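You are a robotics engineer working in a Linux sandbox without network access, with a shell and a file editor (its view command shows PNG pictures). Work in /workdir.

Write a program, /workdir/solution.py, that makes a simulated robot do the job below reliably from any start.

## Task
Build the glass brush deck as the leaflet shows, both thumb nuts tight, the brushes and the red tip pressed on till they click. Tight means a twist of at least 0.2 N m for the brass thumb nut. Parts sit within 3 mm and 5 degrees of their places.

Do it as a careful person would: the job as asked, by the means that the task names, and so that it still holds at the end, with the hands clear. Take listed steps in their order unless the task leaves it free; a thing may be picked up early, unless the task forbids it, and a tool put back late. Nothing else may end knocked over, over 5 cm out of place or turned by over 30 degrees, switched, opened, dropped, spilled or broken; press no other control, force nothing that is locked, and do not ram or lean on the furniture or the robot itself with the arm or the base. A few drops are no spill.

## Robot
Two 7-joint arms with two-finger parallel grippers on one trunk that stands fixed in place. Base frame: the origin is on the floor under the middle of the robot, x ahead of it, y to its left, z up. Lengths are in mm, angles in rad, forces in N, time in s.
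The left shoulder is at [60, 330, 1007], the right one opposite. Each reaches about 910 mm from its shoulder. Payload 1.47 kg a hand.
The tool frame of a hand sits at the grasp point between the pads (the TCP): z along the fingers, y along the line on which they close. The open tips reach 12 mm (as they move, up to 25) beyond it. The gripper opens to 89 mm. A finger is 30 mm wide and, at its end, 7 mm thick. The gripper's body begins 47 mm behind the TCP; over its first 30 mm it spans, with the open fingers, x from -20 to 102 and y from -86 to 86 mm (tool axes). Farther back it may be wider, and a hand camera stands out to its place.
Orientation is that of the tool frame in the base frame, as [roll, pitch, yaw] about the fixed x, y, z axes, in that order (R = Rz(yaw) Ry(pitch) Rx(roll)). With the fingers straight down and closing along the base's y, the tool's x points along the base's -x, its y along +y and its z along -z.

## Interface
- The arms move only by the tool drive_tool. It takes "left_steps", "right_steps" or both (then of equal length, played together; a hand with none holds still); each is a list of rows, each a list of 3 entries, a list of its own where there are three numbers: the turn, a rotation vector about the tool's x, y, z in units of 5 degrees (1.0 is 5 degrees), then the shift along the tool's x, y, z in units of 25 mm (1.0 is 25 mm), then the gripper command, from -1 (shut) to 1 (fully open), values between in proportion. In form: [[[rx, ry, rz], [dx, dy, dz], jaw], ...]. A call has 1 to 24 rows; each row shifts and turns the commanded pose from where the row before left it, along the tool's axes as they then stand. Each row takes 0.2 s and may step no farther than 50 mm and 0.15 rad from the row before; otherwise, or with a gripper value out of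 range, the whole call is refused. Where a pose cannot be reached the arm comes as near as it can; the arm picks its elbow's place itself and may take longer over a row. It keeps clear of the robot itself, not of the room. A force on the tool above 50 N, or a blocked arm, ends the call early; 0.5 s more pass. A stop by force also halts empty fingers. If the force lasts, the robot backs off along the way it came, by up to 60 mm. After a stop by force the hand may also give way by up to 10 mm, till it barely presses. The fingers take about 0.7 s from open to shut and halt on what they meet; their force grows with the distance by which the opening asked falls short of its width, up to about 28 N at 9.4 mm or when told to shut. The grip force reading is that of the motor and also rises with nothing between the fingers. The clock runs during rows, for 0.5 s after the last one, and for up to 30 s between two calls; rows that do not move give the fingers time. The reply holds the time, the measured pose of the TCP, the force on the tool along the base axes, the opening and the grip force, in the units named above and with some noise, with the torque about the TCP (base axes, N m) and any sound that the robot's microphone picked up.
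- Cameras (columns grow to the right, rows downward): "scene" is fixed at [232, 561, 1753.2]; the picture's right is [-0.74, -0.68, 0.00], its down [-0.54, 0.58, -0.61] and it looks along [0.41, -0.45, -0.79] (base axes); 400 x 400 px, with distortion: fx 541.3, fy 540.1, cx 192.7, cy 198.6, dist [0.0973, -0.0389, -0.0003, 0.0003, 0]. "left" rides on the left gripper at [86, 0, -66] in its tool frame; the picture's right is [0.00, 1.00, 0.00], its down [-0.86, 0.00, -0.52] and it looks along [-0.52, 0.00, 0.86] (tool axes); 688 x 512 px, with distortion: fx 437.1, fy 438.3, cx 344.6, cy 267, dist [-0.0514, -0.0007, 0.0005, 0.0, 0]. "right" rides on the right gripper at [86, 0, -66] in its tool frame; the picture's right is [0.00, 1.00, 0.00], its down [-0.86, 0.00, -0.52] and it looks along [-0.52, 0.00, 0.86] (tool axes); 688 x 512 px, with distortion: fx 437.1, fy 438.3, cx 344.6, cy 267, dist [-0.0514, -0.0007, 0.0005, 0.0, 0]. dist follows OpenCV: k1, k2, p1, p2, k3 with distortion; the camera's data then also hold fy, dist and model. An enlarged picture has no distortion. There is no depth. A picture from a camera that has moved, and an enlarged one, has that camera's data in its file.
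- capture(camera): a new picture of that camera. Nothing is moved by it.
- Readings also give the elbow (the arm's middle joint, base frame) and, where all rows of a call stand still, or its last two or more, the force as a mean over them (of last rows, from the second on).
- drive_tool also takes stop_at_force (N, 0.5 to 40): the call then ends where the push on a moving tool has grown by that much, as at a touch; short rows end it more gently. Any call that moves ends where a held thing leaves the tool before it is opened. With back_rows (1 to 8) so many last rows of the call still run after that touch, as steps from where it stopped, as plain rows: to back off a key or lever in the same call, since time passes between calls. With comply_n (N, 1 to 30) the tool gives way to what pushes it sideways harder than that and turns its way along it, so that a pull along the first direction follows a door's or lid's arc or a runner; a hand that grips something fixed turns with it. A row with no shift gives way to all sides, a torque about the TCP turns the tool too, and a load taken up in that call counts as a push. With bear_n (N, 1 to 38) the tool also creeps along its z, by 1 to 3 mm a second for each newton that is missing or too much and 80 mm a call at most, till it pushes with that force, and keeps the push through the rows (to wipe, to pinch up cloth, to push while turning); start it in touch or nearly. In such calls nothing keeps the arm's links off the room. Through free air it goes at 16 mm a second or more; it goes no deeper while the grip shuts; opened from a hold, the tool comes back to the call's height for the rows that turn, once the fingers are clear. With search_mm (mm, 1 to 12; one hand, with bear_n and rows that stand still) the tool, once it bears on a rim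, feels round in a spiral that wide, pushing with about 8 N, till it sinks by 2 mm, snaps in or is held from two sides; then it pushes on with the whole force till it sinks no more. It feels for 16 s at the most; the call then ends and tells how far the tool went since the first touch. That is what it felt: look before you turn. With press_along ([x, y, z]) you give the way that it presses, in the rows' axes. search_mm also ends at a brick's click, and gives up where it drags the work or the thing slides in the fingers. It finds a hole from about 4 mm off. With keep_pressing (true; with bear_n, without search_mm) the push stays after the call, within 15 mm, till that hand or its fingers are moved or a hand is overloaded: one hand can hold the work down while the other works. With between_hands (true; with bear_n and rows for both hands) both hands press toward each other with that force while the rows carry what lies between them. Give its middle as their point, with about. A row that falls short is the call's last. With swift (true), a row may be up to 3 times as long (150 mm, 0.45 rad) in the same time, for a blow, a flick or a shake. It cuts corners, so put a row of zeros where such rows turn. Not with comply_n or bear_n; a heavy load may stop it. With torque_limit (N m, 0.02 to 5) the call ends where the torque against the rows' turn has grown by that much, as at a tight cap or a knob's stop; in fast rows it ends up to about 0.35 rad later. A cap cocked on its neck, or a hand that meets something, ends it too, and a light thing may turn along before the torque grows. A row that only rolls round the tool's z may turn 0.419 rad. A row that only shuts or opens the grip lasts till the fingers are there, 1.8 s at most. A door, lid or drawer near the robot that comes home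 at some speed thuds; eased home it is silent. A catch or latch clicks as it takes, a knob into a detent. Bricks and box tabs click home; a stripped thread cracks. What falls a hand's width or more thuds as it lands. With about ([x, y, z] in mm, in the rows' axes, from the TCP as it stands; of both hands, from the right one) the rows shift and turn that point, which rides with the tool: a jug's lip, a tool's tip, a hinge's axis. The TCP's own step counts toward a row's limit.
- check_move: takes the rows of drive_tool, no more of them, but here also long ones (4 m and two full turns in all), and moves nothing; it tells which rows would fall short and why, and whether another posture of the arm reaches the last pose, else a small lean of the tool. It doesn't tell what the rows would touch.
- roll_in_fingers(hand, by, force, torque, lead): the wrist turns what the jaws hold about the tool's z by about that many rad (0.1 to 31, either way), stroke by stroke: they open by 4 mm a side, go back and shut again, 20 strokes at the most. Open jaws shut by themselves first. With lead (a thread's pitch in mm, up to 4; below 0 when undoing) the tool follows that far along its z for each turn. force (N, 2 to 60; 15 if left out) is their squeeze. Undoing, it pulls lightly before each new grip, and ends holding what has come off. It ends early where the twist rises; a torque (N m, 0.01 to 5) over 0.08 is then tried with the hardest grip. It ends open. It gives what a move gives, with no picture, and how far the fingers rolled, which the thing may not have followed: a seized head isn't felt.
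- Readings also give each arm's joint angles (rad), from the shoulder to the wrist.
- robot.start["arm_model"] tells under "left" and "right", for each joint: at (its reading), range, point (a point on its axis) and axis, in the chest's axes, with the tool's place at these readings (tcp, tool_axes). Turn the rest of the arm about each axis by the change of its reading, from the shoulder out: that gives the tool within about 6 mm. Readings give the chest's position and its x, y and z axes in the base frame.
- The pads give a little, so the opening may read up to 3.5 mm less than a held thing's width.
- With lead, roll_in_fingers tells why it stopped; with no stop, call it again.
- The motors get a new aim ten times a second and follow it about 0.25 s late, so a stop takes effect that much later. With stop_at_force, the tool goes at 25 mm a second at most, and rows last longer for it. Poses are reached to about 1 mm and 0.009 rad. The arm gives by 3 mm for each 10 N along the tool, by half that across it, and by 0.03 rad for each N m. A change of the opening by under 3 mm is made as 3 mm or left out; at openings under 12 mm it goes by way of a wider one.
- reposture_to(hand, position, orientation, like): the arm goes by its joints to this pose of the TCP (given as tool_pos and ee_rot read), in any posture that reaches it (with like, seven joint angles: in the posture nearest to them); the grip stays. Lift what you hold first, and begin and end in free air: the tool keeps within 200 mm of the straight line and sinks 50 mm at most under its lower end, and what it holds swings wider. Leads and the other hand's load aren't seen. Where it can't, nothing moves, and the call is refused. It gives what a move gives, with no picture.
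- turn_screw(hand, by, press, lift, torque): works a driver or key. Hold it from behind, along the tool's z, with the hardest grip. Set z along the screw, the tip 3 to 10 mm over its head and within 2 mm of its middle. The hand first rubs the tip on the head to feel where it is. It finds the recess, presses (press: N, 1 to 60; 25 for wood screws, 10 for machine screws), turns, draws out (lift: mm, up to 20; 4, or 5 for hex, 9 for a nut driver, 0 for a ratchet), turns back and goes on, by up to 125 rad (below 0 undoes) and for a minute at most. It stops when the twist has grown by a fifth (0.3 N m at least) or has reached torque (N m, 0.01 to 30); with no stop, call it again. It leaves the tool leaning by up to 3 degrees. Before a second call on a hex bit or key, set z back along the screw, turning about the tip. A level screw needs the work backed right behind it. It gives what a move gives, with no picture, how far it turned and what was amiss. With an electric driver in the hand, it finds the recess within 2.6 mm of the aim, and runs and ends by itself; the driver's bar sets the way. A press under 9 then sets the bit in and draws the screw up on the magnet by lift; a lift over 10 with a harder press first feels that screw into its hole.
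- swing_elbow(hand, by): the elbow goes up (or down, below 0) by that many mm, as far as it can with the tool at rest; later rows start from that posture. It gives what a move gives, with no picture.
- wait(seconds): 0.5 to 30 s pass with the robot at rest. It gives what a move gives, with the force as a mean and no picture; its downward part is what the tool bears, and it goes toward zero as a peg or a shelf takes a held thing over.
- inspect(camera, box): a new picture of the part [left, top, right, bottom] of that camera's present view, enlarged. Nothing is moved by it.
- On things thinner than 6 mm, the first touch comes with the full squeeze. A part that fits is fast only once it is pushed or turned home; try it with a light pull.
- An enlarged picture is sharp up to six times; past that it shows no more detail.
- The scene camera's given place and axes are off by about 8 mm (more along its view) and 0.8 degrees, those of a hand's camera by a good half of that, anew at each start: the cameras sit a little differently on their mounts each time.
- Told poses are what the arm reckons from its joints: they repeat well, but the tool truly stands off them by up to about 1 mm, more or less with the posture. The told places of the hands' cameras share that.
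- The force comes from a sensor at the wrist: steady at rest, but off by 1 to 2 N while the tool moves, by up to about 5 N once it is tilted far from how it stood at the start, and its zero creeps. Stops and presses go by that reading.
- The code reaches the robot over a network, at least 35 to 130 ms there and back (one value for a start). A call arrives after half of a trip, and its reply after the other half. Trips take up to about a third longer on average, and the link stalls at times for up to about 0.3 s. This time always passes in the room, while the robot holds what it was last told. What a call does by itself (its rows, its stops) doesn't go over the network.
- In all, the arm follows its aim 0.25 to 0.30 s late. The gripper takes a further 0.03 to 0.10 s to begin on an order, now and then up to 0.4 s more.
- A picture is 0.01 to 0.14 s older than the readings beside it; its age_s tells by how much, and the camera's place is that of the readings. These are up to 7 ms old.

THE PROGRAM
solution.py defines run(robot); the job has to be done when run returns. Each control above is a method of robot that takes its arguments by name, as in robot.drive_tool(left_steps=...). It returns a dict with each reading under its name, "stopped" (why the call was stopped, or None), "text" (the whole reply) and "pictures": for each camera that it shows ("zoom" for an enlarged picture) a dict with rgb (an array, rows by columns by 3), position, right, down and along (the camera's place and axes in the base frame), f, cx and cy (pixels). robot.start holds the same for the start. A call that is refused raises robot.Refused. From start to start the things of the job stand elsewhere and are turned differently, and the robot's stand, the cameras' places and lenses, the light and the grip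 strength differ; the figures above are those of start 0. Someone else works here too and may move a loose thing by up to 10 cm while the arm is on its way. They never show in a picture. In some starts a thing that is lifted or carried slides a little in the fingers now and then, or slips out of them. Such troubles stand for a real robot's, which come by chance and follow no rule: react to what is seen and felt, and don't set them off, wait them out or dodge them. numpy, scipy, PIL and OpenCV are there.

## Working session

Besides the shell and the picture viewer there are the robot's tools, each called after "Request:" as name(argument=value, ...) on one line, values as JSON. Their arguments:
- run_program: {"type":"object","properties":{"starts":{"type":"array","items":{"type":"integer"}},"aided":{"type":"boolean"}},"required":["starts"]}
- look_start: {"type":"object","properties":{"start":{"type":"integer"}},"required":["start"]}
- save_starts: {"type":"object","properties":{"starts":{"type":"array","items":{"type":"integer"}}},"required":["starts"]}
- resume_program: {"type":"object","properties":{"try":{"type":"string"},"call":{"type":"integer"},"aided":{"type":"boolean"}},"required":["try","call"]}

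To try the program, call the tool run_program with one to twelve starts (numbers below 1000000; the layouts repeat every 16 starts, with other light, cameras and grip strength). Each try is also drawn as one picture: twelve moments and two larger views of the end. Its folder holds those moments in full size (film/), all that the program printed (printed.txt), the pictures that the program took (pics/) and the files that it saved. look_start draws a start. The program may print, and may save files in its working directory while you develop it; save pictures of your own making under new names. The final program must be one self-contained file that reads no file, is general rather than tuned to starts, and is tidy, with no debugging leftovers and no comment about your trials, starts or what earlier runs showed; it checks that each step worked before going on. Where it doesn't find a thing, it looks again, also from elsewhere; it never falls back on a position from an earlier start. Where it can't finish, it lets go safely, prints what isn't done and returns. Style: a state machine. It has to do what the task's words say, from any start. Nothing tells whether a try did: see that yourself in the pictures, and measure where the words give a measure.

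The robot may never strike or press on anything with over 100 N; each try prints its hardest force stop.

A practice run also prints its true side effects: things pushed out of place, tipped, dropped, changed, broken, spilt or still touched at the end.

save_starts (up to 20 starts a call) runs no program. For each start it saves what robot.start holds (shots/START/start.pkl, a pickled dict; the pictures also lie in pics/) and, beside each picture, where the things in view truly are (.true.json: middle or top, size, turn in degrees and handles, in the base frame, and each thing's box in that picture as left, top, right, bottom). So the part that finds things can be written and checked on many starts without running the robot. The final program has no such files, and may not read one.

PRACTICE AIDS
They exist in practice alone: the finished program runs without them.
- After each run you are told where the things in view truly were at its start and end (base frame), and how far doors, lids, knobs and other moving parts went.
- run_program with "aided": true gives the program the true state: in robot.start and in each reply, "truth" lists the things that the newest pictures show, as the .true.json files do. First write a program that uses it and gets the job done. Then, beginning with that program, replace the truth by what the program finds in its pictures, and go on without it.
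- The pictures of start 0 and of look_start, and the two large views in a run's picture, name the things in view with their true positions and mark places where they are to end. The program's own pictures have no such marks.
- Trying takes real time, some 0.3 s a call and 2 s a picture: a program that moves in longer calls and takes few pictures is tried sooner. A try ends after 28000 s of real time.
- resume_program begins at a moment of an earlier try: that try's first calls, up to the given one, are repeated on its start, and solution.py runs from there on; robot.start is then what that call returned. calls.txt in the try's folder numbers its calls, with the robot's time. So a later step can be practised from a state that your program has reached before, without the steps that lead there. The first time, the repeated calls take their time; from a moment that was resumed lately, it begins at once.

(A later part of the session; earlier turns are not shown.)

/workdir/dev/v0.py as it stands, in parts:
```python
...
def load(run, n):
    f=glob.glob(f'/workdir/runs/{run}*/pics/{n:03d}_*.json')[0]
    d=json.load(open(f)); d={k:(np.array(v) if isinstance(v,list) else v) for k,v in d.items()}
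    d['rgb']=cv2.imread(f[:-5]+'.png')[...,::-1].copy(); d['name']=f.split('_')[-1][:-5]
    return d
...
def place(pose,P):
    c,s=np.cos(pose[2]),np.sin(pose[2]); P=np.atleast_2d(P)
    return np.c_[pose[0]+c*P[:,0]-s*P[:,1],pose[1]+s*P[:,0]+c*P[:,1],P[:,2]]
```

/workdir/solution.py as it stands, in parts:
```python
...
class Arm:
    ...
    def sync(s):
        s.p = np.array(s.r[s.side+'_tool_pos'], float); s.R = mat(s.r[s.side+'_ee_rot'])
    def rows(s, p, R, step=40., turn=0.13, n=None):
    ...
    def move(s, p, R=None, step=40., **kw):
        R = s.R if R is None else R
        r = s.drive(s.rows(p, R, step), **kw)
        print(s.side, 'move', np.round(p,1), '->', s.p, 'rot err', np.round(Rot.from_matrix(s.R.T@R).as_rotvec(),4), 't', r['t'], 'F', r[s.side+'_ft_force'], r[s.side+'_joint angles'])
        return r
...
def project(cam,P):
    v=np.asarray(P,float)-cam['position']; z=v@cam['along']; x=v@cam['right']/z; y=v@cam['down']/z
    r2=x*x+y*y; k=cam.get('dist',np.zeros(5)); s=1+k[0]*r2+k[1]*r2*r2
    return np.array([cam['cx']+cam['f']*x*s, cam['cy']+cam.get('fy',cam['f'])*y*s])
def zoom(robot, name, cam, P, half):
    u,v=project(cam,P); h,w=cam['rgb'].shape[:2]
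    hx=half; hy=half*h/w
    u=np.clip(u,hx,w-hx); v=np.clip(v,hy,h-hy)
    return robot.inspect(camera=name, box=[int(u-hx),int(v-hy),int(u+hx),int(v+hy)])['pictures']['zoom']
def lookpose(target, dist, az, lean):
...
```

```bash
cd /workdir; head -52 runs/007*/printed.txt
```

```text
move err [-0.6  1.8  1.3] [-3.7 -0.5  1.2] t 6.8 [0.337, 0.696, 0.152, 1.518, -0.208, 0.417, 0.15]
zero err [-0.2  0.6  0.1] [-3.7 -0.5  1.2] t 8.5 [0.34, 0.7, 0.148, 1.513, -0.209, 0.419, 0.152]
wait err [-0.2  0.7  0.2] [-3.7 -0.5  1.2] t 10.2 [0.34, 0.7, 0.148, 1.513, -0.209, 0.419, 0.152]
corr err [-0.2  0.7  0.2] [-3.7 -0.5  1.2] t 11.0 [0.34, 0.7, 0.148, 1.513, -0.209, 0.419, 0.152]
corr err [-0.1 -0.9  0.4] [ 8.9  1.2 -6.7] t 11.9 [0.347, 0.705, 0.147, 1.499, -0.216, 0.435, 0.147]
corr err [ 0.2  0.6 -0.4] [-3.7 -0.5  3.2] t 12.8 [0.34, 0.702, 0.148, 1.511, -0.209, 0.417, 0.152]
corr err [-0.6 -0.3 -0.4] [-3.7 -0.5  1.2] t 13.7 [0.344, 0.702, 0.148, 1.513, -0.209, 0.417, 0.154]
y+.3 err [-0.5 -0.3 -0.3] [-3.7 -0.5  1.2] t 14.6 [0.344, 0.702, 0.148, 1.513, -0.209, 0.417, 0.154]
y+.3 err [-0.5 -0.3 -0.3] [-3.7 -0.5  1.2] t 15.6 [0.344, 0.702, 0.148, 1.513, -0.209, 0.417, 0.154]
y+.3 err [-1.1 -1.  -0.3] [-3.7 -0.5  1.2] t 16.5 [0.346, 0.702, 0.147, 1.513, -0.211, 0.417, 0.155]
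y+.3 err [-1.  -1.  -0.2] [-3.7 -0.5  1.2] t 17.4 [0.346, 0.702, 0.147, 1.513, -0.211, 0.417, 0.155]
y-.3 err [-1.  -1.  -0.2] [-3.7 -0.5  1.2] t 18.3 [0.346, 0.702, 0.147, 1.513, -0.211, 0.417, 0.155]
y-.3 err [-1.  -1.  -0.2] [-3.7 -0.5  1.2] t 19.2 [0.346, 0.702, 0.147, 1.513, -0.211, 0.417, 0.155]
y-.3 err [-0.3 -0.3 -0.3] [-3.7 -0.5  1.2] t 20.0 [0.342, 0.702, 0.148, 1.513, -0.209, 0.417, 0.154]
y-.3 err [-0.3 -0.3 -0.4] [-3.7 -0.5  1.2] t 20.9 [0.344, 0.702, 0.148, 1.513, -0.209, 0.417, 0.154]
zero err [-0.3 -0.4 -0.3] [-3.7 -0.5  1.2] t 21.8 [0.344, 0.702, 0.148, 1.513, -0.209, 0.417, 0.154]
zero err [-0.3 -0.3 -0.3] [-3.7 -0.5  1.2] t 22.7 [0.344, 0.702, 0.148, 1.513, -0.209, 0.417, 0.154]
zero err [-0.3 -0.3 -0.3] [-3.7 -0.5  1.2] t 23.6 [0.344, 0.702, 0.148, 1.513, -0.209, 0.417, 0.154]
move err [ 0.4 -0.6  1.2] [9.9 2.5 0.2] t 24.9 [0.442, 1.011, 0.148, 0.988, -0.215, 0.641, 0.124]
zero err [0.2 0.1 0.2] [ 9.   0.8 -0.7] t 25.8 [0.44, 1.009, 0.148, 0.995, -0.215, 0.634, 0.124]
wait err [0.2 0.  0.2] [ 9.   0.8 -0.7] t 27.4 [0.44, 1.009, 0.148, 0.995, -0.215, 0.634, 0.124]
corr err [0.  0.1 0.2] [-3.4 -1.6 -0.3] t 28.3 [0.433, 1.004, 0.155, 1.012, -0.209, 0.616, 0.122]
corr err [-0.3 -0.2 -0.2] [-2.9 -0.7 -0.3] t 29.2 [0.435, 1.002, 0.155, 1.014, -0.209, 0.614, 0.124]
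corr err [-0.1 -0.4 -0.7] [ 2.1  6.8 -0.8] t 30.1 [0.436, 1.011, 0.155, 0.997, -0.208, 0.634, 0.12]
corr err [0.3 0.2 1. ] [-3.1 -2.9  0.2] t 31.0 [0.433, 1.002, 0.155, 1.012, -0.209, 0.616, 0.122]
y+.3 err [0.  0.  0.4] [-2.2 -1.1  0.2] t 31.9 [0.433, 1.002, 0.155, 1.012, -0.209, 0.616, 0.122]
y+.3 err [0.  0.  0.6] [-2.2 -1.1  0.2] t 32.8 [0.433, 1.002, 0.155, 1.012, -0.209, 0.616, 0.122]
y+.3 err [0.  0.  0.6] [-2.2 -1.1  0.2] t 33.7 [0.433, 1.002, 0.155, 1.012, -0.209, 0.616, 0.122]
y+.3 err [-0.7 -0.9  0.6] [-2.2 -1.1  0.2] t 34.6 [0.435, 1.002, 0.155, 1.014, -0.209, 0.616, 0.124]
y-.3 err [-0.7 -0.8  0.7] [-2.2 -1.1  0.2] t 35.5 [0.435, 1.002, 0.155, 1.014, -0.209, 0.616, 0.124]
y-.3 err [0.  0.3 0.7] [-2.2 -1.1  0.2] t 36.4 [0.433, 1.002, 0.155, 1.012, -0.209, 0.616, 0.122]
y-.3 err [-0.1  0.2  0.6] [-2.2 -1.1  0.2] t 37.3 [0.433, 1.002, 0.155, 1.012, -0.209, 0.616, 0.122]
y-.3 err [-0.1  0.2  0.7] [-2.2 -1.1  0.2] t 38.2 [0.433, 1.002, 0.155, 1.012, -0.209, 0.616, 0.122]
zero err [-0.1  0.2  0.6] [-2.2 -1.1  0.2] t 39.1 [0.433, 1.002, 0.155, 1.012, -0.209, 0.616, 0.122]
zero err [-0.1  0.2  0.6] [-2.2 -1.1  0.2] t 39.9 [0.433, 1.002, 0.155, 1.012, -0.209, 0.616, 0.122]
zero err [-0.1  0.2  0.6] [-2.2 -1.1  0.2] t 40.8 [0.433, 1.002, 0.155, 1.012, -0.209, 0.616, 0.122]
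move err [ 0.  -1.7  0.4] [ 3.  -2.2 -4.2] t 43.5 [0.021, 0.361, 0.035, 2.168, -0.145, 0.093, 0.136]
zero err [-0.6 -0.1  0.7] [ 3.  -2.2 -0.2] t 44.4 [0.021, 0.36, 0.033, 2.169, -0.145, 0.091, 0.138]
wait err [-0.5 -0.2  0.7] [ 3.  -2.2 -0.2] t 46.0 [0.021, 0.36, 0.033, 2.169, -0.145, 0.091, 0.138]
corr err [ 0.3  0.6 -0.3] [ 3.  -2.2 -0.2] t 46.9 [0.017, 0.365, 0.035, 2.168, -0.143, 0.089, 0.134]
corr err [ 0.5 -1.1  0.4] [-4.7  3.2 -1.8] t 47.8 [0.003, 0.363, 0.052, 2.162, -0.133, 0.099, 0.126]
corr err [0.1 1.1 0.3] [ 3.  -3.2 -0.2] t 48.7 [0.016, 0.361, 0.037, 2.168, -0.143, 0.091, 0.134]
corr err [-0.7 -0.4 -0.9] [-4.7  4.2 -1.8] t 49.6 [0.0, 0.363, 0.054, 2.168, -0.133, 0.094, 0.124]
y+.3 err [-0.6 -0.4 -0.6] [-4.8  2.2 -1.8] t 50.6 [0.002, 0.363, 0.052, 2.168, -0.133, 0.094, 0.124]
y+.3 err [-0.7 -0.3 -0.7] [-4.8  2.2 -1.8] t 51.4 [0.002, 0.363, 0.052, 2.168, -0.133, 0.094, 0.124]
y+.3 err [-0.3 -1.6 -0.7] [-4.8  2.2  0.2] t 52.4 [0.007, 0.363, 0.049, 2.166, -0.134, 0.096, 0.129]
y+.3 err [-0.3 -1.6 -0.7] [-4.8  1.2 -1.8] t 53.3 [0.007, 0.363, 0.049, 2.166, -0.134, 0.096, 0.129]
y-.3 err [-0.3 -1.6 -0.7] [-4.8  1.2 -1.8] t 54.2 [0.007, 0.363, 0.049, 2.166, -0.134, 0.096, 0.129]
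y-.3 err [-0.3 -1.7 -0.7] [-4.8  1.2 -1.8] t 55.1 [0.007, 0.363, 0.049, 2.166, -0.134, 0.096, 0.129]
y-.3 err [ 0.4 -0.8 -0.6] [-4.7  3.2 -1.8] t 56.0 [0.003, 0.365, 0.052, 2.164, -0.133, 0.096, 0.126]
y-.3 err [-0.4 -0.3 -0.7] [-4.8  1.2 -1.8] t 56.9 [0.002, 0.363, 0.052, 2.168, -0.133, 0.094, 0.124]
zero err [-0.4 -0.3 -0.8] [-4.8  1.2 -1.8] t 57.8 [0.002, 0.363, 0.052, 2.168, -0.133, 0.094, 0.124]
```

```bash
cd /workdir; cat > dev/p1_base.py <<'EOF'
import cv2
import numpy as np
from scipy.optimize import least_squares
from scipy.spatial.transform import Rotation

UP = np.array([0.0, 0.0, 1.0])
SHOULDER = {'left': np.array([60.0, 330.0]), 'right': np.array([60.0, -330.0])}
CAMERA_AT = np.array([86.0, 0.0, -66.0])
CAMERA_TILT = 0.545
FULL_OPENING = 89.0


def turn(vector):
    return Rotation.from_rotvec(vector).as_matrix()


def turn_between(a, b):
    """Rotation vector, in the axes of a, that takes a to b."""
    return Rotation.from_matrix(a.T @ b).as_rotvec()


def attitude(heading, lean):
    """Tool axes with level jaws, the fingers leaning towards `heading`, the camera on that side."""
    return turn(UP * heading) @ np.diag([1.0, -1.0, -1.0]) @ turn([0.0, lean, 0.0])


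def at(xy, z):
    return np.array([xy[0], xy[1], z], float)


def wrap(angle, period=2 * np.pi):
    return (angle + period / 2) % period - period / 2


def placed(pose, points):
    """Points of a thing's own frame in the base frame; pose is x, y, yaw."""
    return np.asarray(points, float) @ turn(UP * pose[2]).T + at(pose, 0.0)


class Hand:
    """One arm with its gripper and camera."""

    def __init__(self, robot, side):
        self.robot, self.side = robot, side
        self.mount = np.zeros(6)
        self.jaw = 1.0
        self.aim = np.eye(3)
        self.read(robot.start)

    def read(self, reply):
        self.reply = reply
        self.pos = np.array(reply[self.side + '_tool_pos'], float)
        self.rot = Rotation.from_euler('xyz', reply[self.side + '_ee_rot']).as_matrix()
        self.force = np.array(reply.get(self.side + '_mean force', reply[self.side + '_ft_force']), float)
        self.moment = np.array(reply[self.side + '_moment'], float)
        self.width = reply[self.side + '_gripper_width']
        self.joints = np.array(reply[self.side + '_joint angles'])
        if np.linalg.norm(turn_between(self.aim, self.rot)) > 0.014:
            self.aim = self.rot
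        return reply

    def bearing(self, point):
        d = np.asarray(point)[:2] - SHOULDER[self.side]
        return np.arctan2(d[1], d[0])

    def row(self, shift=(0, 0, 0), spin=(0, 0, 0)):
        return [[float(v) for v in np.degrees(spin) / 5], [float(v) / 25 for v in shift], float(self.jaw)]

    def drive(self, rows, **options):
        return self.read(self.robot.drive_tool(**{self.side + '_steps': rows}, **options))

    def go(self, pos, rot=None, step=35.0, rest=1, **options):
        """Straight move; returns why it stopped, or None."""
        rot = self.aim if rot is None else rot
        shift, spin = np.asarray(pos, float) - self.pos, turn_between(self.aim, rot)
        count = int(max(1, np.ceil(np.linalg.norm(shift) / step), np.ceil(np.linalg.norm(spin) / 0.13)))
        rows = [self.row((self.aim @ turn(spin * k / count)).T @ shift / count, spin / count) for k in range(count)]
        rows += [self.row()] * rest
        self.aim = rot
        for first in range(0, len(rows), 24):
            if self.drive(rows[first:first + 24], **options)['stopped']:
                break
        self.aim = rot if np.linalg.norm(turn_between(rot, self.rot)) < 0.014 else self.rot
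        return self.reply['stopped']

    def reposture(self, pos, rot):
        """Goes to a pose by the joints, with the elbow up."""
        sign = 1 if self.side == 'right' else -1
        bearing, heading = self.bearing(pos), np.arctan2(rot[0, 1], -rot[1, 1])
        like = [sign * bearing, 0.3, 0.0, 1.9, 0.0, 0.6, sign * wrap(bearing - heading)]
        self.aim = rot
        self.read(self.robot.reposture_to(
            hand=self.side, position=[float(v) for v in pos], like=[float(v) for v in like],
            orientation=[float(v) for v in Rotation.from_matrix(rot).as_euler('xyz')]))

    def set_jaws(self, opening, rest=1):
        self.jaw = float(np.clip(2 * opening / FULL_OPENING - 1, -1, 1))
        self.drive([self.row()] * (1 + rest))

    def viewpoint(self, target, distance, heading, lean):
        rot = attitude(heading, lean)
        along = rot @ np.array([-np.sin(CAMERA_TILT), 0.0, np.cos(CAMERA_TILT)])
        return np.asarray(target, float) - distance * along - rot @ CAMERA_AT, rot

    def look(self):
        return View(self.robot.capture(camera=self.side)['pictures'][self.side], self.mount)


class View:
    """A picture and its camera, whose told place is corrected by `mount` (turn, shift)."""

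    def __init__(self, picture, mount):
        self.picture = picture
        self.rgb = picture['rgb'].astype(np.float32)
        self.size = np.array(self.rgb.shape[1::-1])
        self.focal = np.array([picture['f'], picture.get('fy', picture['f'])])
        self.centre = np.array([picture['cx'], picture['cy']])
        self.dist = np.array(picture.get('dist', np.zeros(5)), float)
        self.remount(mount)

    def remount(self, mount):
        told = np.array([self.picture[k] for k in ('right', 'down', 'along')], float).T
        self.pos = np.array(self.picture['position'], float) + told @ mount[3:6]
        self.axes = told @ turn(mount[:3])
        return self

    def project(self, points):
        local = (np.asarray(points, float) - self.pos) @ self.axes
        depth = np.maximum(local[..., 2], 1.0)
        x, y = np.clip(local[..., 0] / depth, -1.5, 1.5), np.clip(local[..., 1] / depth, -1.5, 1.5)
        k1, k2, p1, p2, k3 = self.dist
        r2 = x * x + y * y
        radial = 1 + r2 * (k1 + r2 * (k2 + r2 * k3))
        bent = np.stack([x * radial + 2 * p1 * x * y + p2 * (r2 + 2 * x * x),
                         y * radial + 2 * p2 * x * y + p1 * (r2 + 2 * y * y)], -1)
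        return bent * self.focal + self.centre

    def inside(self, pixels, margin=0.0):
        return np.all((pixels >= margin) & (pixels <= self.size - 1 - margin), -1)

    def sample(self, pixels):
        grid = np.asarray(pixels, np.float32)
        return cv2.remap(self.rgb, grid[..., 0], grid[..., 1], cv2.INTER_LINEAR, borderMode=cv2.BORDER_REPLICATE)

EOF
cat dev/p1_base.py > solution.py; cat >> solution.py <<'EOF'
def run(robot):
    L, R = Hand(robot,'left'), Hand(robot,'right')
    for H,s in ((L,1),(R,-1)):
        H.reposture([560,s*330,1020],attitude(0,0.545))
    for H,s,tg in ((L,1,[715,290,757]),(R,-1,[650,-310,790])):
        for d,h,l in ((340,0,0.545),(300,0.9,0.35),(290,0.5,0.95),(290,-0.5,0.95),(300,-0.9,0.35),(280,0,0.545)):
            p,r=H.viewpoint(tg,d,h,l); H.go(p,r); H.look(); print(H.side,p.round(),(H.pos-p).round(1),H.joints,H.reply['t'])
        tg=[700,-10,780]
        for d,h,l in ((310,-s*0.45,0.545),(260,-s*0.45,0.95),(230,-s*0.45,0.545)):
            p,r=H.viewpoint(tg,d,h,l); H.go(p,r); H.look(); print(H.side,p.round(),(H.pos-p).round(1),H.joints,H.reply['t'])
        H.go([560,s*330,1020],attitude(0,0.545))
EOF
```

```text
(no output)
```

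Request:
run_program(starts=[0,1,5])

```text
start 0: the program ran to its end; ended at 58 s after 40 calls; force stops 0; side effects: none; picture: runs/008_start0/film.png
truly, at the start (base frame, mm): brush deck case middle [731.0, -24.0, 774.0], turned -105.0 degrees; orange drive wheel middle [659.0, 280.0, 758.0], turned -94.0 degrees; white drive wheel middle [666.0, 369.0, 758.0], turned -94.0 degrees; white drive wheel middle [653.0, 191.0, 758.0], turned -94.0 degrees; white drive wheel middle [586.0, 330.0, 758.0], turned -94.0 degrees; white drive wheel middle [579.0, 242.0, 758.0], turned -94.0 degrees; deck plate middle [779.0, 271.0, 767.0], turned -94.0 degrees; tall black glass brush middle [732.0, -250.0, 814.0], turned -90.0 degrees; short blue glass brush middle [652.0, -208.0, 799.0], turned -90.0 degrees; short blue glass brush middle [653.0, -296.0, 799.0], turned -90.0 degrees; short blue glass brush middle [653.0, -384.0, 799.0], turned -90.0 degrees; short blue glass brush middle [733.0, -340.0, 799.0], turned -90.0 degrees; red brush tip middle [573.0, -296.0, 760.0], turned -90.0 degrees; brass thumb nut middle [572.0, -226.0, 756.0], turned -90.0 degrees; brass thumb nut middle [573.0, -366.0, 756.0], turned -90.0 degrees; brush board middle [708.0, -295.0, 753.0], turned -90.0 degrees
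truly, at the end (base frame, mm): brush deck case middle [731.0, -24.0, 774.0], turned -105.0 degrees; orange drive wheel middle [659.0, 280.0, 758.0], turned -94.0 degrees; white drive wheel middle [666.0, 369.0, 758.0], turned -94.0 degrees; white drive wheel middle [653.0, 191.0, 758.0], turned -94.0 degrees; white drive wheel middle [586.0, 330.0, 758.0], turned -94.0 degrees; white drive wheel middle [579.0, 242.0, 758.0], turned -94.0 degrees; deck plate middle [779.0, 271.0, 767.0], turned -94.0 degrees; tall black glass brush middle [732.0, -250.0, 814.0], turned -90.0 degrees; short blue glass brush middle [652.0, -208.0, 799.0], turned -90.0 degrees; short blue glass brush middle [653.0, -296.0, 799.0], turned -90.0 degrees; short blue glass brush middle [653.0, -384.0, 799.0], turned -90.0 degrees; short blue glass brush middle [733.0, -340.0, 799.0], turned -90.0 degrees; red brush tip middle [573.0, -296.0, 760.0], turned -90.0 degrees; brass thumb nut middle [572.0, -226.0, 756.0], turned -90.0 degrees; brass thumb nut middle [573.0, -366.0, 756.0], turned -90.0 degrees; brush board middle [708.0, -295.0, 753.0], turned -90.0 degrees
left [676. 290. 996.] [ 0.3 -0.2  0.2] [ 0.007  0.148  0.065  1.995 -0.103  0.459  0.147] 8.9
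left [715. 290. 960.] [-0.3 -0.1 -0.1] [ 0.239  0.517 -0.112  1.436 -0.29   1.031  1.176] 11.5
left [618. 237. 915.] [0.2 0.2 0.4] [ 0.606  0.169 -0.309  2.222 -1.553  0.583  2.133] 13.8
left [618. 343. 915.] [ 0.6 -0.4 -0.5] [ 0.463  0.681 -1.023  2.121 -1.23  -1.169  0.906] 18.6
left [715. 290. 960.] [-22.8  12.4 -11.4] [ 0.089  1.164 -1.04   0.534 -1.777 -1.47   1.963] 20.6
left [676. 290. 936.] [-0.4 -0.7  1.4] [ 0.749  0.935 -1.328  1.443 -1.894 -1.007  2.443] 23.1
left [665.   7. 989.] [-0.4 24.8 -6.6] [ 0.634  1.166 -1.33   0.412 -1.855 -1.309  2.944] 25.8
left [611.  33. 911.] [-0.5  0.2  0.2] [ 1.407  0.827 -1.276  2.15  -0.88  -0.737  1.351] 28.1
left [665.   7. 909.] [0.2 0.3 0.4] [ 0.829  1.147 -1.173  0.833 -1.922 -1.082  2.717] 30.0
right [ 611. -310. 1029.] [ 0.4 -0.5 -0.5] [ 0.017 -0.099  0.021  2.19  -0.026  0.508  0.054] 34.5
right [ 650. -310.  993.] [-0.5 -0.5  0.1] [-0.033  0.237 -0.03   1.744  0.349  0.983 -1.129] 37.2
right [ 553. -363.  948.] [-0.2  0.9 -0.2] [-0.103 -0.147 -0.089  2.489  1.606  0.536 -2.066] 39.4
right [ 553. -257.  948.] [ 0.5 -0.5  0.4] [-1.187 -1.178  1.583  2.475  1.26   0.311  0.075] 43.7
right [ 650. -310.  993.] [-0.2 -0.4  0.4] [-1.929 -0.969  1.553  1.676  0.812  1.215  0.48 ] 46.0
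right [ 611. -310.  969.] [ 0.4  0.3 -0.8] [-1.557 -0.593  1.501  2.204  1.044  0.62  -0.667] 48.7
right [665. -27. 989.] [ 0.4  0.6 -0.6] [-1.719 -0.738  1.904  1.674  1.025  0.787 -0.576] 51.5
right [611. -53. 911.] [-0.1 -0.5  0.6] [-1.529 -0.648  1.991  2.073  2.281  0.337 -1.77 ] 53.4
right [665. -27. 909.] [0.  0.1 0.2] [-1.803 -0.764  2.096  1.752  1.122  0.602 -0.672] 55.2

start 1: the program ran to its end; ended at 56 s after 40 calls; force stops 0; side effects: none; picture: runs/008_start1/film.png
truly, at the start (base frame, mm): brush deck case middle [685.0, 16.0, 774.0], turned -73.0 degrees; orange drive wheel middle [675.0, 290.0, 758.0], turned -91.0 degrees; white drive wheel middle [677.0, 379.0, 758.0], turned -91.0 degrees; white drive wheel middle [673.0, 201.0, 758.0], turned -91.0 degrees; white drive wheel middle [599.0, 336.0, 758.0], turned -91.0 degrees; white drive wheel middle [597.0, 247.0, 758.0], turned -91.0 degrees; deck plate middle [795.0, 287.0, 767.0], turned -91.0 degrees; tall black glass brush middle [738.0, -266.0, 814.0], turned -95.0 degrees; short blue glass brush middle [662.0, -216.0, 799.0], turned -95.0 degrees; short blue glass brush middle [655.0, -304.0, 799.0], turned -95.0 degrees; short blue glass brush middle [647.0, -391.0, 799.0], turned -95.0 degrees; short blue glass brush middle [731.0, -355.0, 799.0], turned -95.0 degrees; red brush tip middle [575.0, -297.0, 760.0], turned -95.0 degrees; brass thumb nut middle [581.0, -227.0, 756.0], turned -95.0 degrees; brass thumb nut middle [569.0, -367.0, 756.0], turned -95.0 degrees; brush board middle [710.0, -308.0, 753.0], turned -95.0 degrees
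truly, at the end (base frame, mm): brush deck case middle [685.0, 16.0, 774.0], turned -73.0 degrees; orange drive wheel middle [675.0, 290.0, 758.0], turned -91.0 degrees; white drive wheel middle [677.0, 379.0, 758.0], turned -91.0 degrees; white drive wheel middle [673.0, 201.0, 758.0], turned -91.0 degrees; white drive wheel middle [599.0, 336.0, 758.0], turned -91.0 degrees; white drive wheel middle [597.0, 247.0, 758.0], turned -91.0 degrees; deck plate middle [795.0, 287.0, 767.0], turned -91.0 degrees; tall black glass brush middle [738.0, -266.0, 814.0], turned -95.0 degrees; short blue glass brush middle [662.0, -216.0, 799.0], turned -95.0 degrees; short blue glass brush middle [655.0, -304.0, 799.0], turned -95.0 degrees; short blue glass brush middle [647.0, -391.0, 799.0], turned -95.0 degrees; short blue glass brush middle [731.0, -355.0, 799.0], turned -95.0 degrees; red brush tip middle [575.0, -297.0, 760.0], turned -95.0 degrees; brass thumb nut middle [581.0, -227.0, 756.0], turned -95.0 degrees; brass thumb nut middle [569.0, -367.0, 756.0], turned -95.0 degrees; brush board middle [710.0, -308.0, 753.0], turned -95.0 degrees
left [676. 290. 996.] [-0.1  0.3 -0.2] [ 0.024  0.148  0.047  1.997 -0.103  0.457  0.148] 9.3
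left [715. 290. 960.] [ 0.5 -0.9  0.9] [ 0.25   0.52  -0.126  1.429 -0.281  1.033  1.171] 11.8
left [618. 237. 915.] [-0.2  0.7 -0.6] [ 0.621  0.173 -0.325  2.222 -1.548  0.583  2.136] 13.9
left [618. 343. 915.] [ 0.4 -0.   0.4] [ 0.461  0.684 -1.026  2.121 -1.227 -1.18   0.909] 18.3
left [715. 290. 960.] [-23.2  11.9 -10.4] [ 0.117  1.145 -1.045  0.59  -1.784 -1.461  1.934] 20.3
left [676. 290. 936.] [ 0.1 -0.3  0.5] [ 0.71   0.874 -1.225  1.419 -1.998 -0.955  2.492] 22.6
left [665.   7. 989.] [-0.3 26.8 -5.8] [ 0.623  1.143 -1.216  0.419 -1.955 -1.29   2.95 ] 25.1
left [611.  33. 911.] [-0.5  0.6 -0.4] [ 1.271  0.599 -1.018  2.215 -0.709 -0.579  0.984] 27.6
left [665.   7. 909.] [ 0.3 -0.1  0.2] [-0.019  0.56   0.569  1.756 -0.691  0.421  0.51 ] 29.6
right [ 611. -310. 1029.] [-0.7  0.5 -0.3] [ 0.014 -0.103  0.028  2.196 -0.038  0.504  0.07 ] 33.9
right [ 650. -310.  993.] [ 0.7  0.1 -0.4] [-0.037  0.239 -0.026  1.744  0.353  0.981 -1.133] 36.4
right [ 553. -363.  948.] [-0.6 -0.7  0.5] [-0.108 -0.148 -0.087  2.491  1.602  0.538 -2.066] 38.5
right [ 553. -257.  948.] [-0.   0.4  0.2] [-1.183 -1.18   1.585  2.475  1.258  0.309  0.082] 42.6
right [ 650. -310.  993.] [-0.1 -0.5 -0.2] [-1.927 -0.972  1.553  1.677  0.808  1.21   0.485] 44.7
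right [ 611. -310.  969.] [-0.2 -0.1 -0.7] [-1.552 -0.585  1.497  2.21   1.045  0.614 -0.677] 47.2
right [665. -27. 989.] [0.6 0.4 0.2] [-1.719 -0.74   1.899  1.672  1.03   0.794 -0.579] 50.0
right [611. -53. 911.] [-0.4 -0.  -0.1] [-1.527 -0.654  1.99   2.073  2.279  0.337 -1.763] 51.7
right [665. -27. 909.] [ 0.  -0.2  0.2] [-1.808 -0.761  2.101  1.752  1.122  0.604 -0.675] 53.4

start 5: the program ran to its end; ended at 55 s after 40 calls; force stops 0; side effects: none; picture: runs/008_start5/film.png
truly, at the start (base frame, mm): brush deck case middle [670.0, -7.0, 774.0], turned -69.0 degrees; orange drive wheel middle [669.0, 294.0, 758.0], turned -87.0 degrees; white drive wheel middle [665.0, 383.0, 758.0], turned -87.0 degrees; white drive wheel middle [673.0, 205.0, 758.0], turned -87.0 degrees; white drive wheel middle [590.0, 335.0, 758.0], turned -87.0 degrees; white drive wheel middle [594.0, 246.0, 758.0], turned -87.0 degrees; deck plate middle [789.0, 300.0, 767.0], turned -87.0 degrees; tall black glass brush middle [726.0, -266.0, 814.0], turned -86.0 degrees; short blue glass brush middle [643.0, -228.0, 799.0], turned -86.0 degrees; short blue glass brush middle [649.0, -316.0, 799.0], turned -86.0 degrees; short blue glass brush middle [654.0, -404.0, 799.0], turned -86.0 degrees; short blue glass brush middle [731.0, -356.0, 799.0], turned -86.0 degrees; red brush tip middle [569.0, -321.0, 760.0], turned -86.0 degrees; brass thumb nut middle [565.0, -251.0, 756.0], turned -86.0 degrees; brass thumb nut middle [573.0, -391.0, 756.0], turned -86.0 degrees
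truly, at the end (base frame, mm): brush deck case middle [670.0, -7.0, 774.0], turned -69.0 degrees; orange drive wheel middle [669.0, 294.0, 758.0], turned -87.0 degrees; white drive wheel middle [665.0, 383.0, 758.0], turned -87.0 degrees; white drive wheel middle [673.0, 205.0, 758.0], turned -87.0 degrees; white drive wheel middle [590.0, 335.0, 758.0], turned -87.0 degrees; white drive wheel middle [594.0, 246.0, 758.0], turned -87.0 degrees; deck plate middle [789.0, 300.0, 767.0], turned -87.0 degrees; tall black glass brush middle [726.0, -266.0, 814.0], turned -86.0 degrees; short blue glass brush middle [643.0, -228.0, 799.0], turned -86.0 degrees; short blue glass brush middle [649.0, -316.0, 799.0], turned -86.0 degrees; short blue glass brush middle [654.0, -404.0, 799.0], turned -86.0 degrees; short blue glass brush middle [731.0, -356.0, 799.0], turned -86.0 degrees; red brush tip middle [569.0, -321.0, 760.0], turned -86.0 degrees; brass thumb nut middle [565.0, -251.0, 756.0], turned -86.0 degrees; brass thumb nut middle [573.0, -391.0, 756.0], turned -86.0 degrees; brush board middle [704.0, -313.0, 753.0], turned -86.0 degrees
left [676. 290. 996.] [ 0.1  0.7 -0.7] [ 0.     0.148  0.072  1.998 -0.112  0.454  0.155] 8.8
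left [715. 290. 960.] [ 0.1 -0.2  0.8] [ 0.232  0.515 -0.105  1.435 -0.293  1.03   1.176] 11.3
left [618. 237. 915.] [-0.1 -0.1 -0.6] [ 0.599  0.171 -0.297  2.222 -1.564  0.59   2.145] 13.4
left [618. 343. 915.] [-0.   0.7  0.3] [ 0.454  0.675 -1.016  2.121 -1.234 -1.168  0.902] 17.9
left [715. 290. 960.] [-22.6  12.6 -10.8] [ 0.073  1.176 -1.051  0.496 -1.761 -1.478  1.979] 19.8
left [676. 290. 936.] [ 0.  -0.1  0.4] [ 0.726  0.878 -1.243  1.435 -1.986 -0.948  2.489] 22.1
left [665.   7. 989.] [ 0.3 25.9 -7. ] [ 0.67   1.161 -1.363  0.49  -1.826 -1.304  2.904] 24.7
left [611.  33. 911.] [-0.5  0.4  0.6] [ 1.428  0.902 -1.339  2.124 -0.923 -0.787  1.457] 26.6
left [665.   7. 909.] [ 0.5  0.7 -0.6] [ 0.846  1.168 -1.229  0.843 -1.874 -1.098  2.709] 28.4
right [ 611. -310. 1029.] [ 0.   0.  -0.6] [ 0.012 -0.101  0.028  2.194 -0.042  0.506  0.072] 32.7
right [ 650. -310.  993.] [ 0.1 -0.2  0.4] [-0.038  0.239 -0.024  1.74   0.349  0.986 -1.126] 35.2
right [ 553. -363.  948.] [ 0.1 -0.1  0.4] [-0.11  -0.147 -0.082  2.487  1.599  0.536 -2.065] 37.3
right [ 553. -257.  948.] [ 0.3  0.7 -0.3] [-1.185 -1.189  1.585  2.473  1.276  0.316  0.075] 41.4
right [ 650. -310.  993.] [ 0.3 -0.6  0.3] [-1.927 -0.974  1.55   1.677  0.817  1.211  0.476] 43.7
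right [ 611. -310.  969.] [-0.7  0.3 -0.7] [-1.552 -0.585  1.497  2.208  1.035  0.616 -0.667] 46.2
right [665. -27. 989.] [ 0.9  0.4 -0.2] [-1.714 -0.747  1.892  1.676  1.038  0.791 -0.579] 48.9
right [611. -53. 911.] [-0.4 -0.5  0.4] [-1.524 -0.658  1.986  2.075  2.274  0.337 -1.756] 50.6
right [665. -27. 909.] [ 0.1  0.5 -0.2] [-1.792 -0.784  2.075  1.747  1.145  0.62  -0.679] 52.3
```

```bash
cd /workdir; cat > dev/p2_vis.py <<'EOF'
    def plan(self, centre, half, z, cell):
        """The picture laid on the level plane at height z: colours, what is in view, and each cell's place."""
        ticks = np.arange(-half, half + cell / 2, cell)
        gx, gy = np.meshgrid(centre[0] + ticks, centre[1] + ticks)
        grid = np.stack([gx, gy, np.full_like(gx, z)], -1)
        pixels = self.project(grid)
        return self.sample(pixels), self.inside(pixels, 2), grid

    def edges(self, outline, pose, reach):
        """Looks across an outline for its edge: which points have one, where, and the way across."""
        points, normals = outline.at(pose)
        pixels = self.project(points)
        along = self.project(points + np.cross(UP, normals) * 0.2) - pixels
        along /= np.linalg.norm(along, axis=1, keepdims=True) + 1e-9
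        across = np.stack([-along[:, 1], along[:, 0]], 1)
        across *= np.sign(np.sum(across * (self.project(points + normals * 0.2) - pixels), 1))[:, None]
        scale = self.focal[0] / np.linalg.norm(points - self.pos, axis=1).mean()
        span = max(2.0, reach * scale)
        steps = np.arange(-np.ceil(span) - 2, np.ceil(span) + 2.1, 0.5)
        line = pixels[:, None] + steps[None, :, None] * across[:, None]
        profile = sum(self.sample(line + k * along[:, None]) for k in (-1.0, 0.0, 1.0)) / 3
        profile = cv2.GaussianBlur(profile, (7, 1), 1.2)
        slope = profile[:, 2:] - profile[:, :-2]
        strength = np.linalg.norm(slope, axis=2) / np.sqrt(3)
        strength *= outline.sign[:, None] * slope.sum(2) >= 0
        before, here, after, steps = strength[:, :-2], strength[:, 1:-1], strength[:, 2:], steps[2:-2]
        peaks = np.where((here >= before) & (here > after) & (np.abs(steps) <= span), here, 0.0)
        best = np.argmax(np.sqrt(peaks) * np.exp(-0.5 * (steps / span) ** 2), 1)
        a, b, c = (v[np.arange(len(best)), best] for v in (before, here, after))
        offset = steps[best] + 0.25 * np.clip((a - c) / np.minimum(a - 2 * b + c, -1e-6), -1, 1)
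        seen = self.inside(pixels, span + 3)
        found = seen & (peaks[np.arange(len(best)), best] > 2.5)
        return seen, found, pixels + offset[:, None] * across, across


class Outline:
    """Level edges of a thing: points, their outward normals, and whether it is brighter (+1) or darker (-1) outside."""

    def __init__(self, points, normals, sign):
        self.points, self.normals = np.asarray(points, float), np.asarray(normals, float)
        self.sign = np.broadcast_to(sign, len(self.points)).astype(float)

    def __add__(self, other):
        return Outline(np.vstack([self.points, other.points]), np.vstack([self.normals, other.normals]),
                       np.r_[self.sign, other.sign])

    def at(self, pose):
        """pose is x, y, yaw and a height over the nominal one."""
        return placed(pose, self.points) + UP * pose[3], self.normals @ turn(UP * pose[2]).T


def rings(centres, radius, z, sign=0, count=24):
    angles = np.arange(count) * 2 * np.pi / count
    normals = np.stack([np.cos(angles), np.sin(angles), np.zeros(count)], 1)
    return Outline(np.vstack([at(c, z) + radius * normals for c in centres]), np.tile(normals, (len(centres), 1)), sign)


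def box(half_x, half_y, z, sign=0, centre=(0, 0), margin=5.0, gap=3.0):
    points, normals = [], []
    for normal, reach, half in (((1, 0), half_x, half_y), ((0, 1), half_y, half_x)):
        for side in (1, -1):
            out = at(normal, 0) * side
            for s in np.linspace(margin - half, half - margin, max(3, int(2 * (half - margin) / gap))):
                points.append(at(centre, z) + reach * out + s * np.cross(UP, out))
                normals.append(out)
    return Outline(points, normals, sign)

EOF
cat > dev/dv.py <<'EOF'
import sys,glob,json,os
sys.path.insert(0,'/workdir/dev')
for _f in sorted(glob.glob('/workdir/dev/p[0-9]_*.py')): pass
exec(compile(''.join(open(f).read() for f in sorted(glob.glob('/workdir/dev/p[0-9]_*.py'))),'core','exec'))
np.set_printoptions(suppress=True,precision=2,linewidth=170)
def pics(run,kind=None):
    out=[]
    for f in sorted(glob.glob(f'/workdir/runs/{run}*/pics/*.json')):
        b=os.path.basename(f)
        if b.startswith('000') or 'true' in b or (kind and kind not in b): continue
        d=json.load(open(f)); d['rgb']=cv2.imread(f[:-5]+'.png')[...,::-1].copy(); d['name']=b[:-5]; out.append(d)
    return out
def truth(s):
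    return [(t['name'],np.array(t['centre']),np.radians(t['yaw']+90)) for t in json.load(open(f'/workdir/shots/{s}/pics/000_scene.true.json'))['things']]
def draw(view,items,sc=2,crop=None):
    im=cv2.resize(view.rgb.astype(np.uint8)[...,::-1],None,fx=sc,fy=sc,interpolation=cv2.INTER_CUBIC)
    for pts,col in items:
        if pts.shape[1]==3: pts=view.project(pts)
        for u,v in pts: cv2.circle(im,(int(round((u+.5)*sc-.5)),int(round((v+.5)*sc-.5))),1 if sc>2 else 0,col,-1)
    if crop: im=im[crop[1]*sc:crop[3]*sc,crop[0]*sc:crop[2]*sc]
    return im
def sheet(ims,cols,name='a'):
    ims=list(ims); h=max(i.shape[0] for i in ims); w=max(i.shape[1] for i in ims)
    ims=[cv2.copyMakeBorder(i,0,h-i.shape[0],0,w-i.shape[1],cv2.BORDER_CONSTANT) for i in ims]
    while len(ims)%cols: ims.append(np.zeros_like(ims[0]))
    cv2.imwrite(f'/workdir/dev/{name}.png',np.vstack([np.hstack(ims[i:i+cols]) for i in range(0,len(ims),cols)]))
EOF
cd dev; python3 -c "
from dv import *
ims=[]
for s in (0,1,5):
    P=pics(f'008_start{s}')
    ims+=[cv2.resize(P[i]['rgb'][...,::-1],None,fx=.6,fy=.6,interpolation=cv2.INTER_AREA) for i in (0,8,9,17)]
sheet(ims,4)
"
```

```text
(no output)
```

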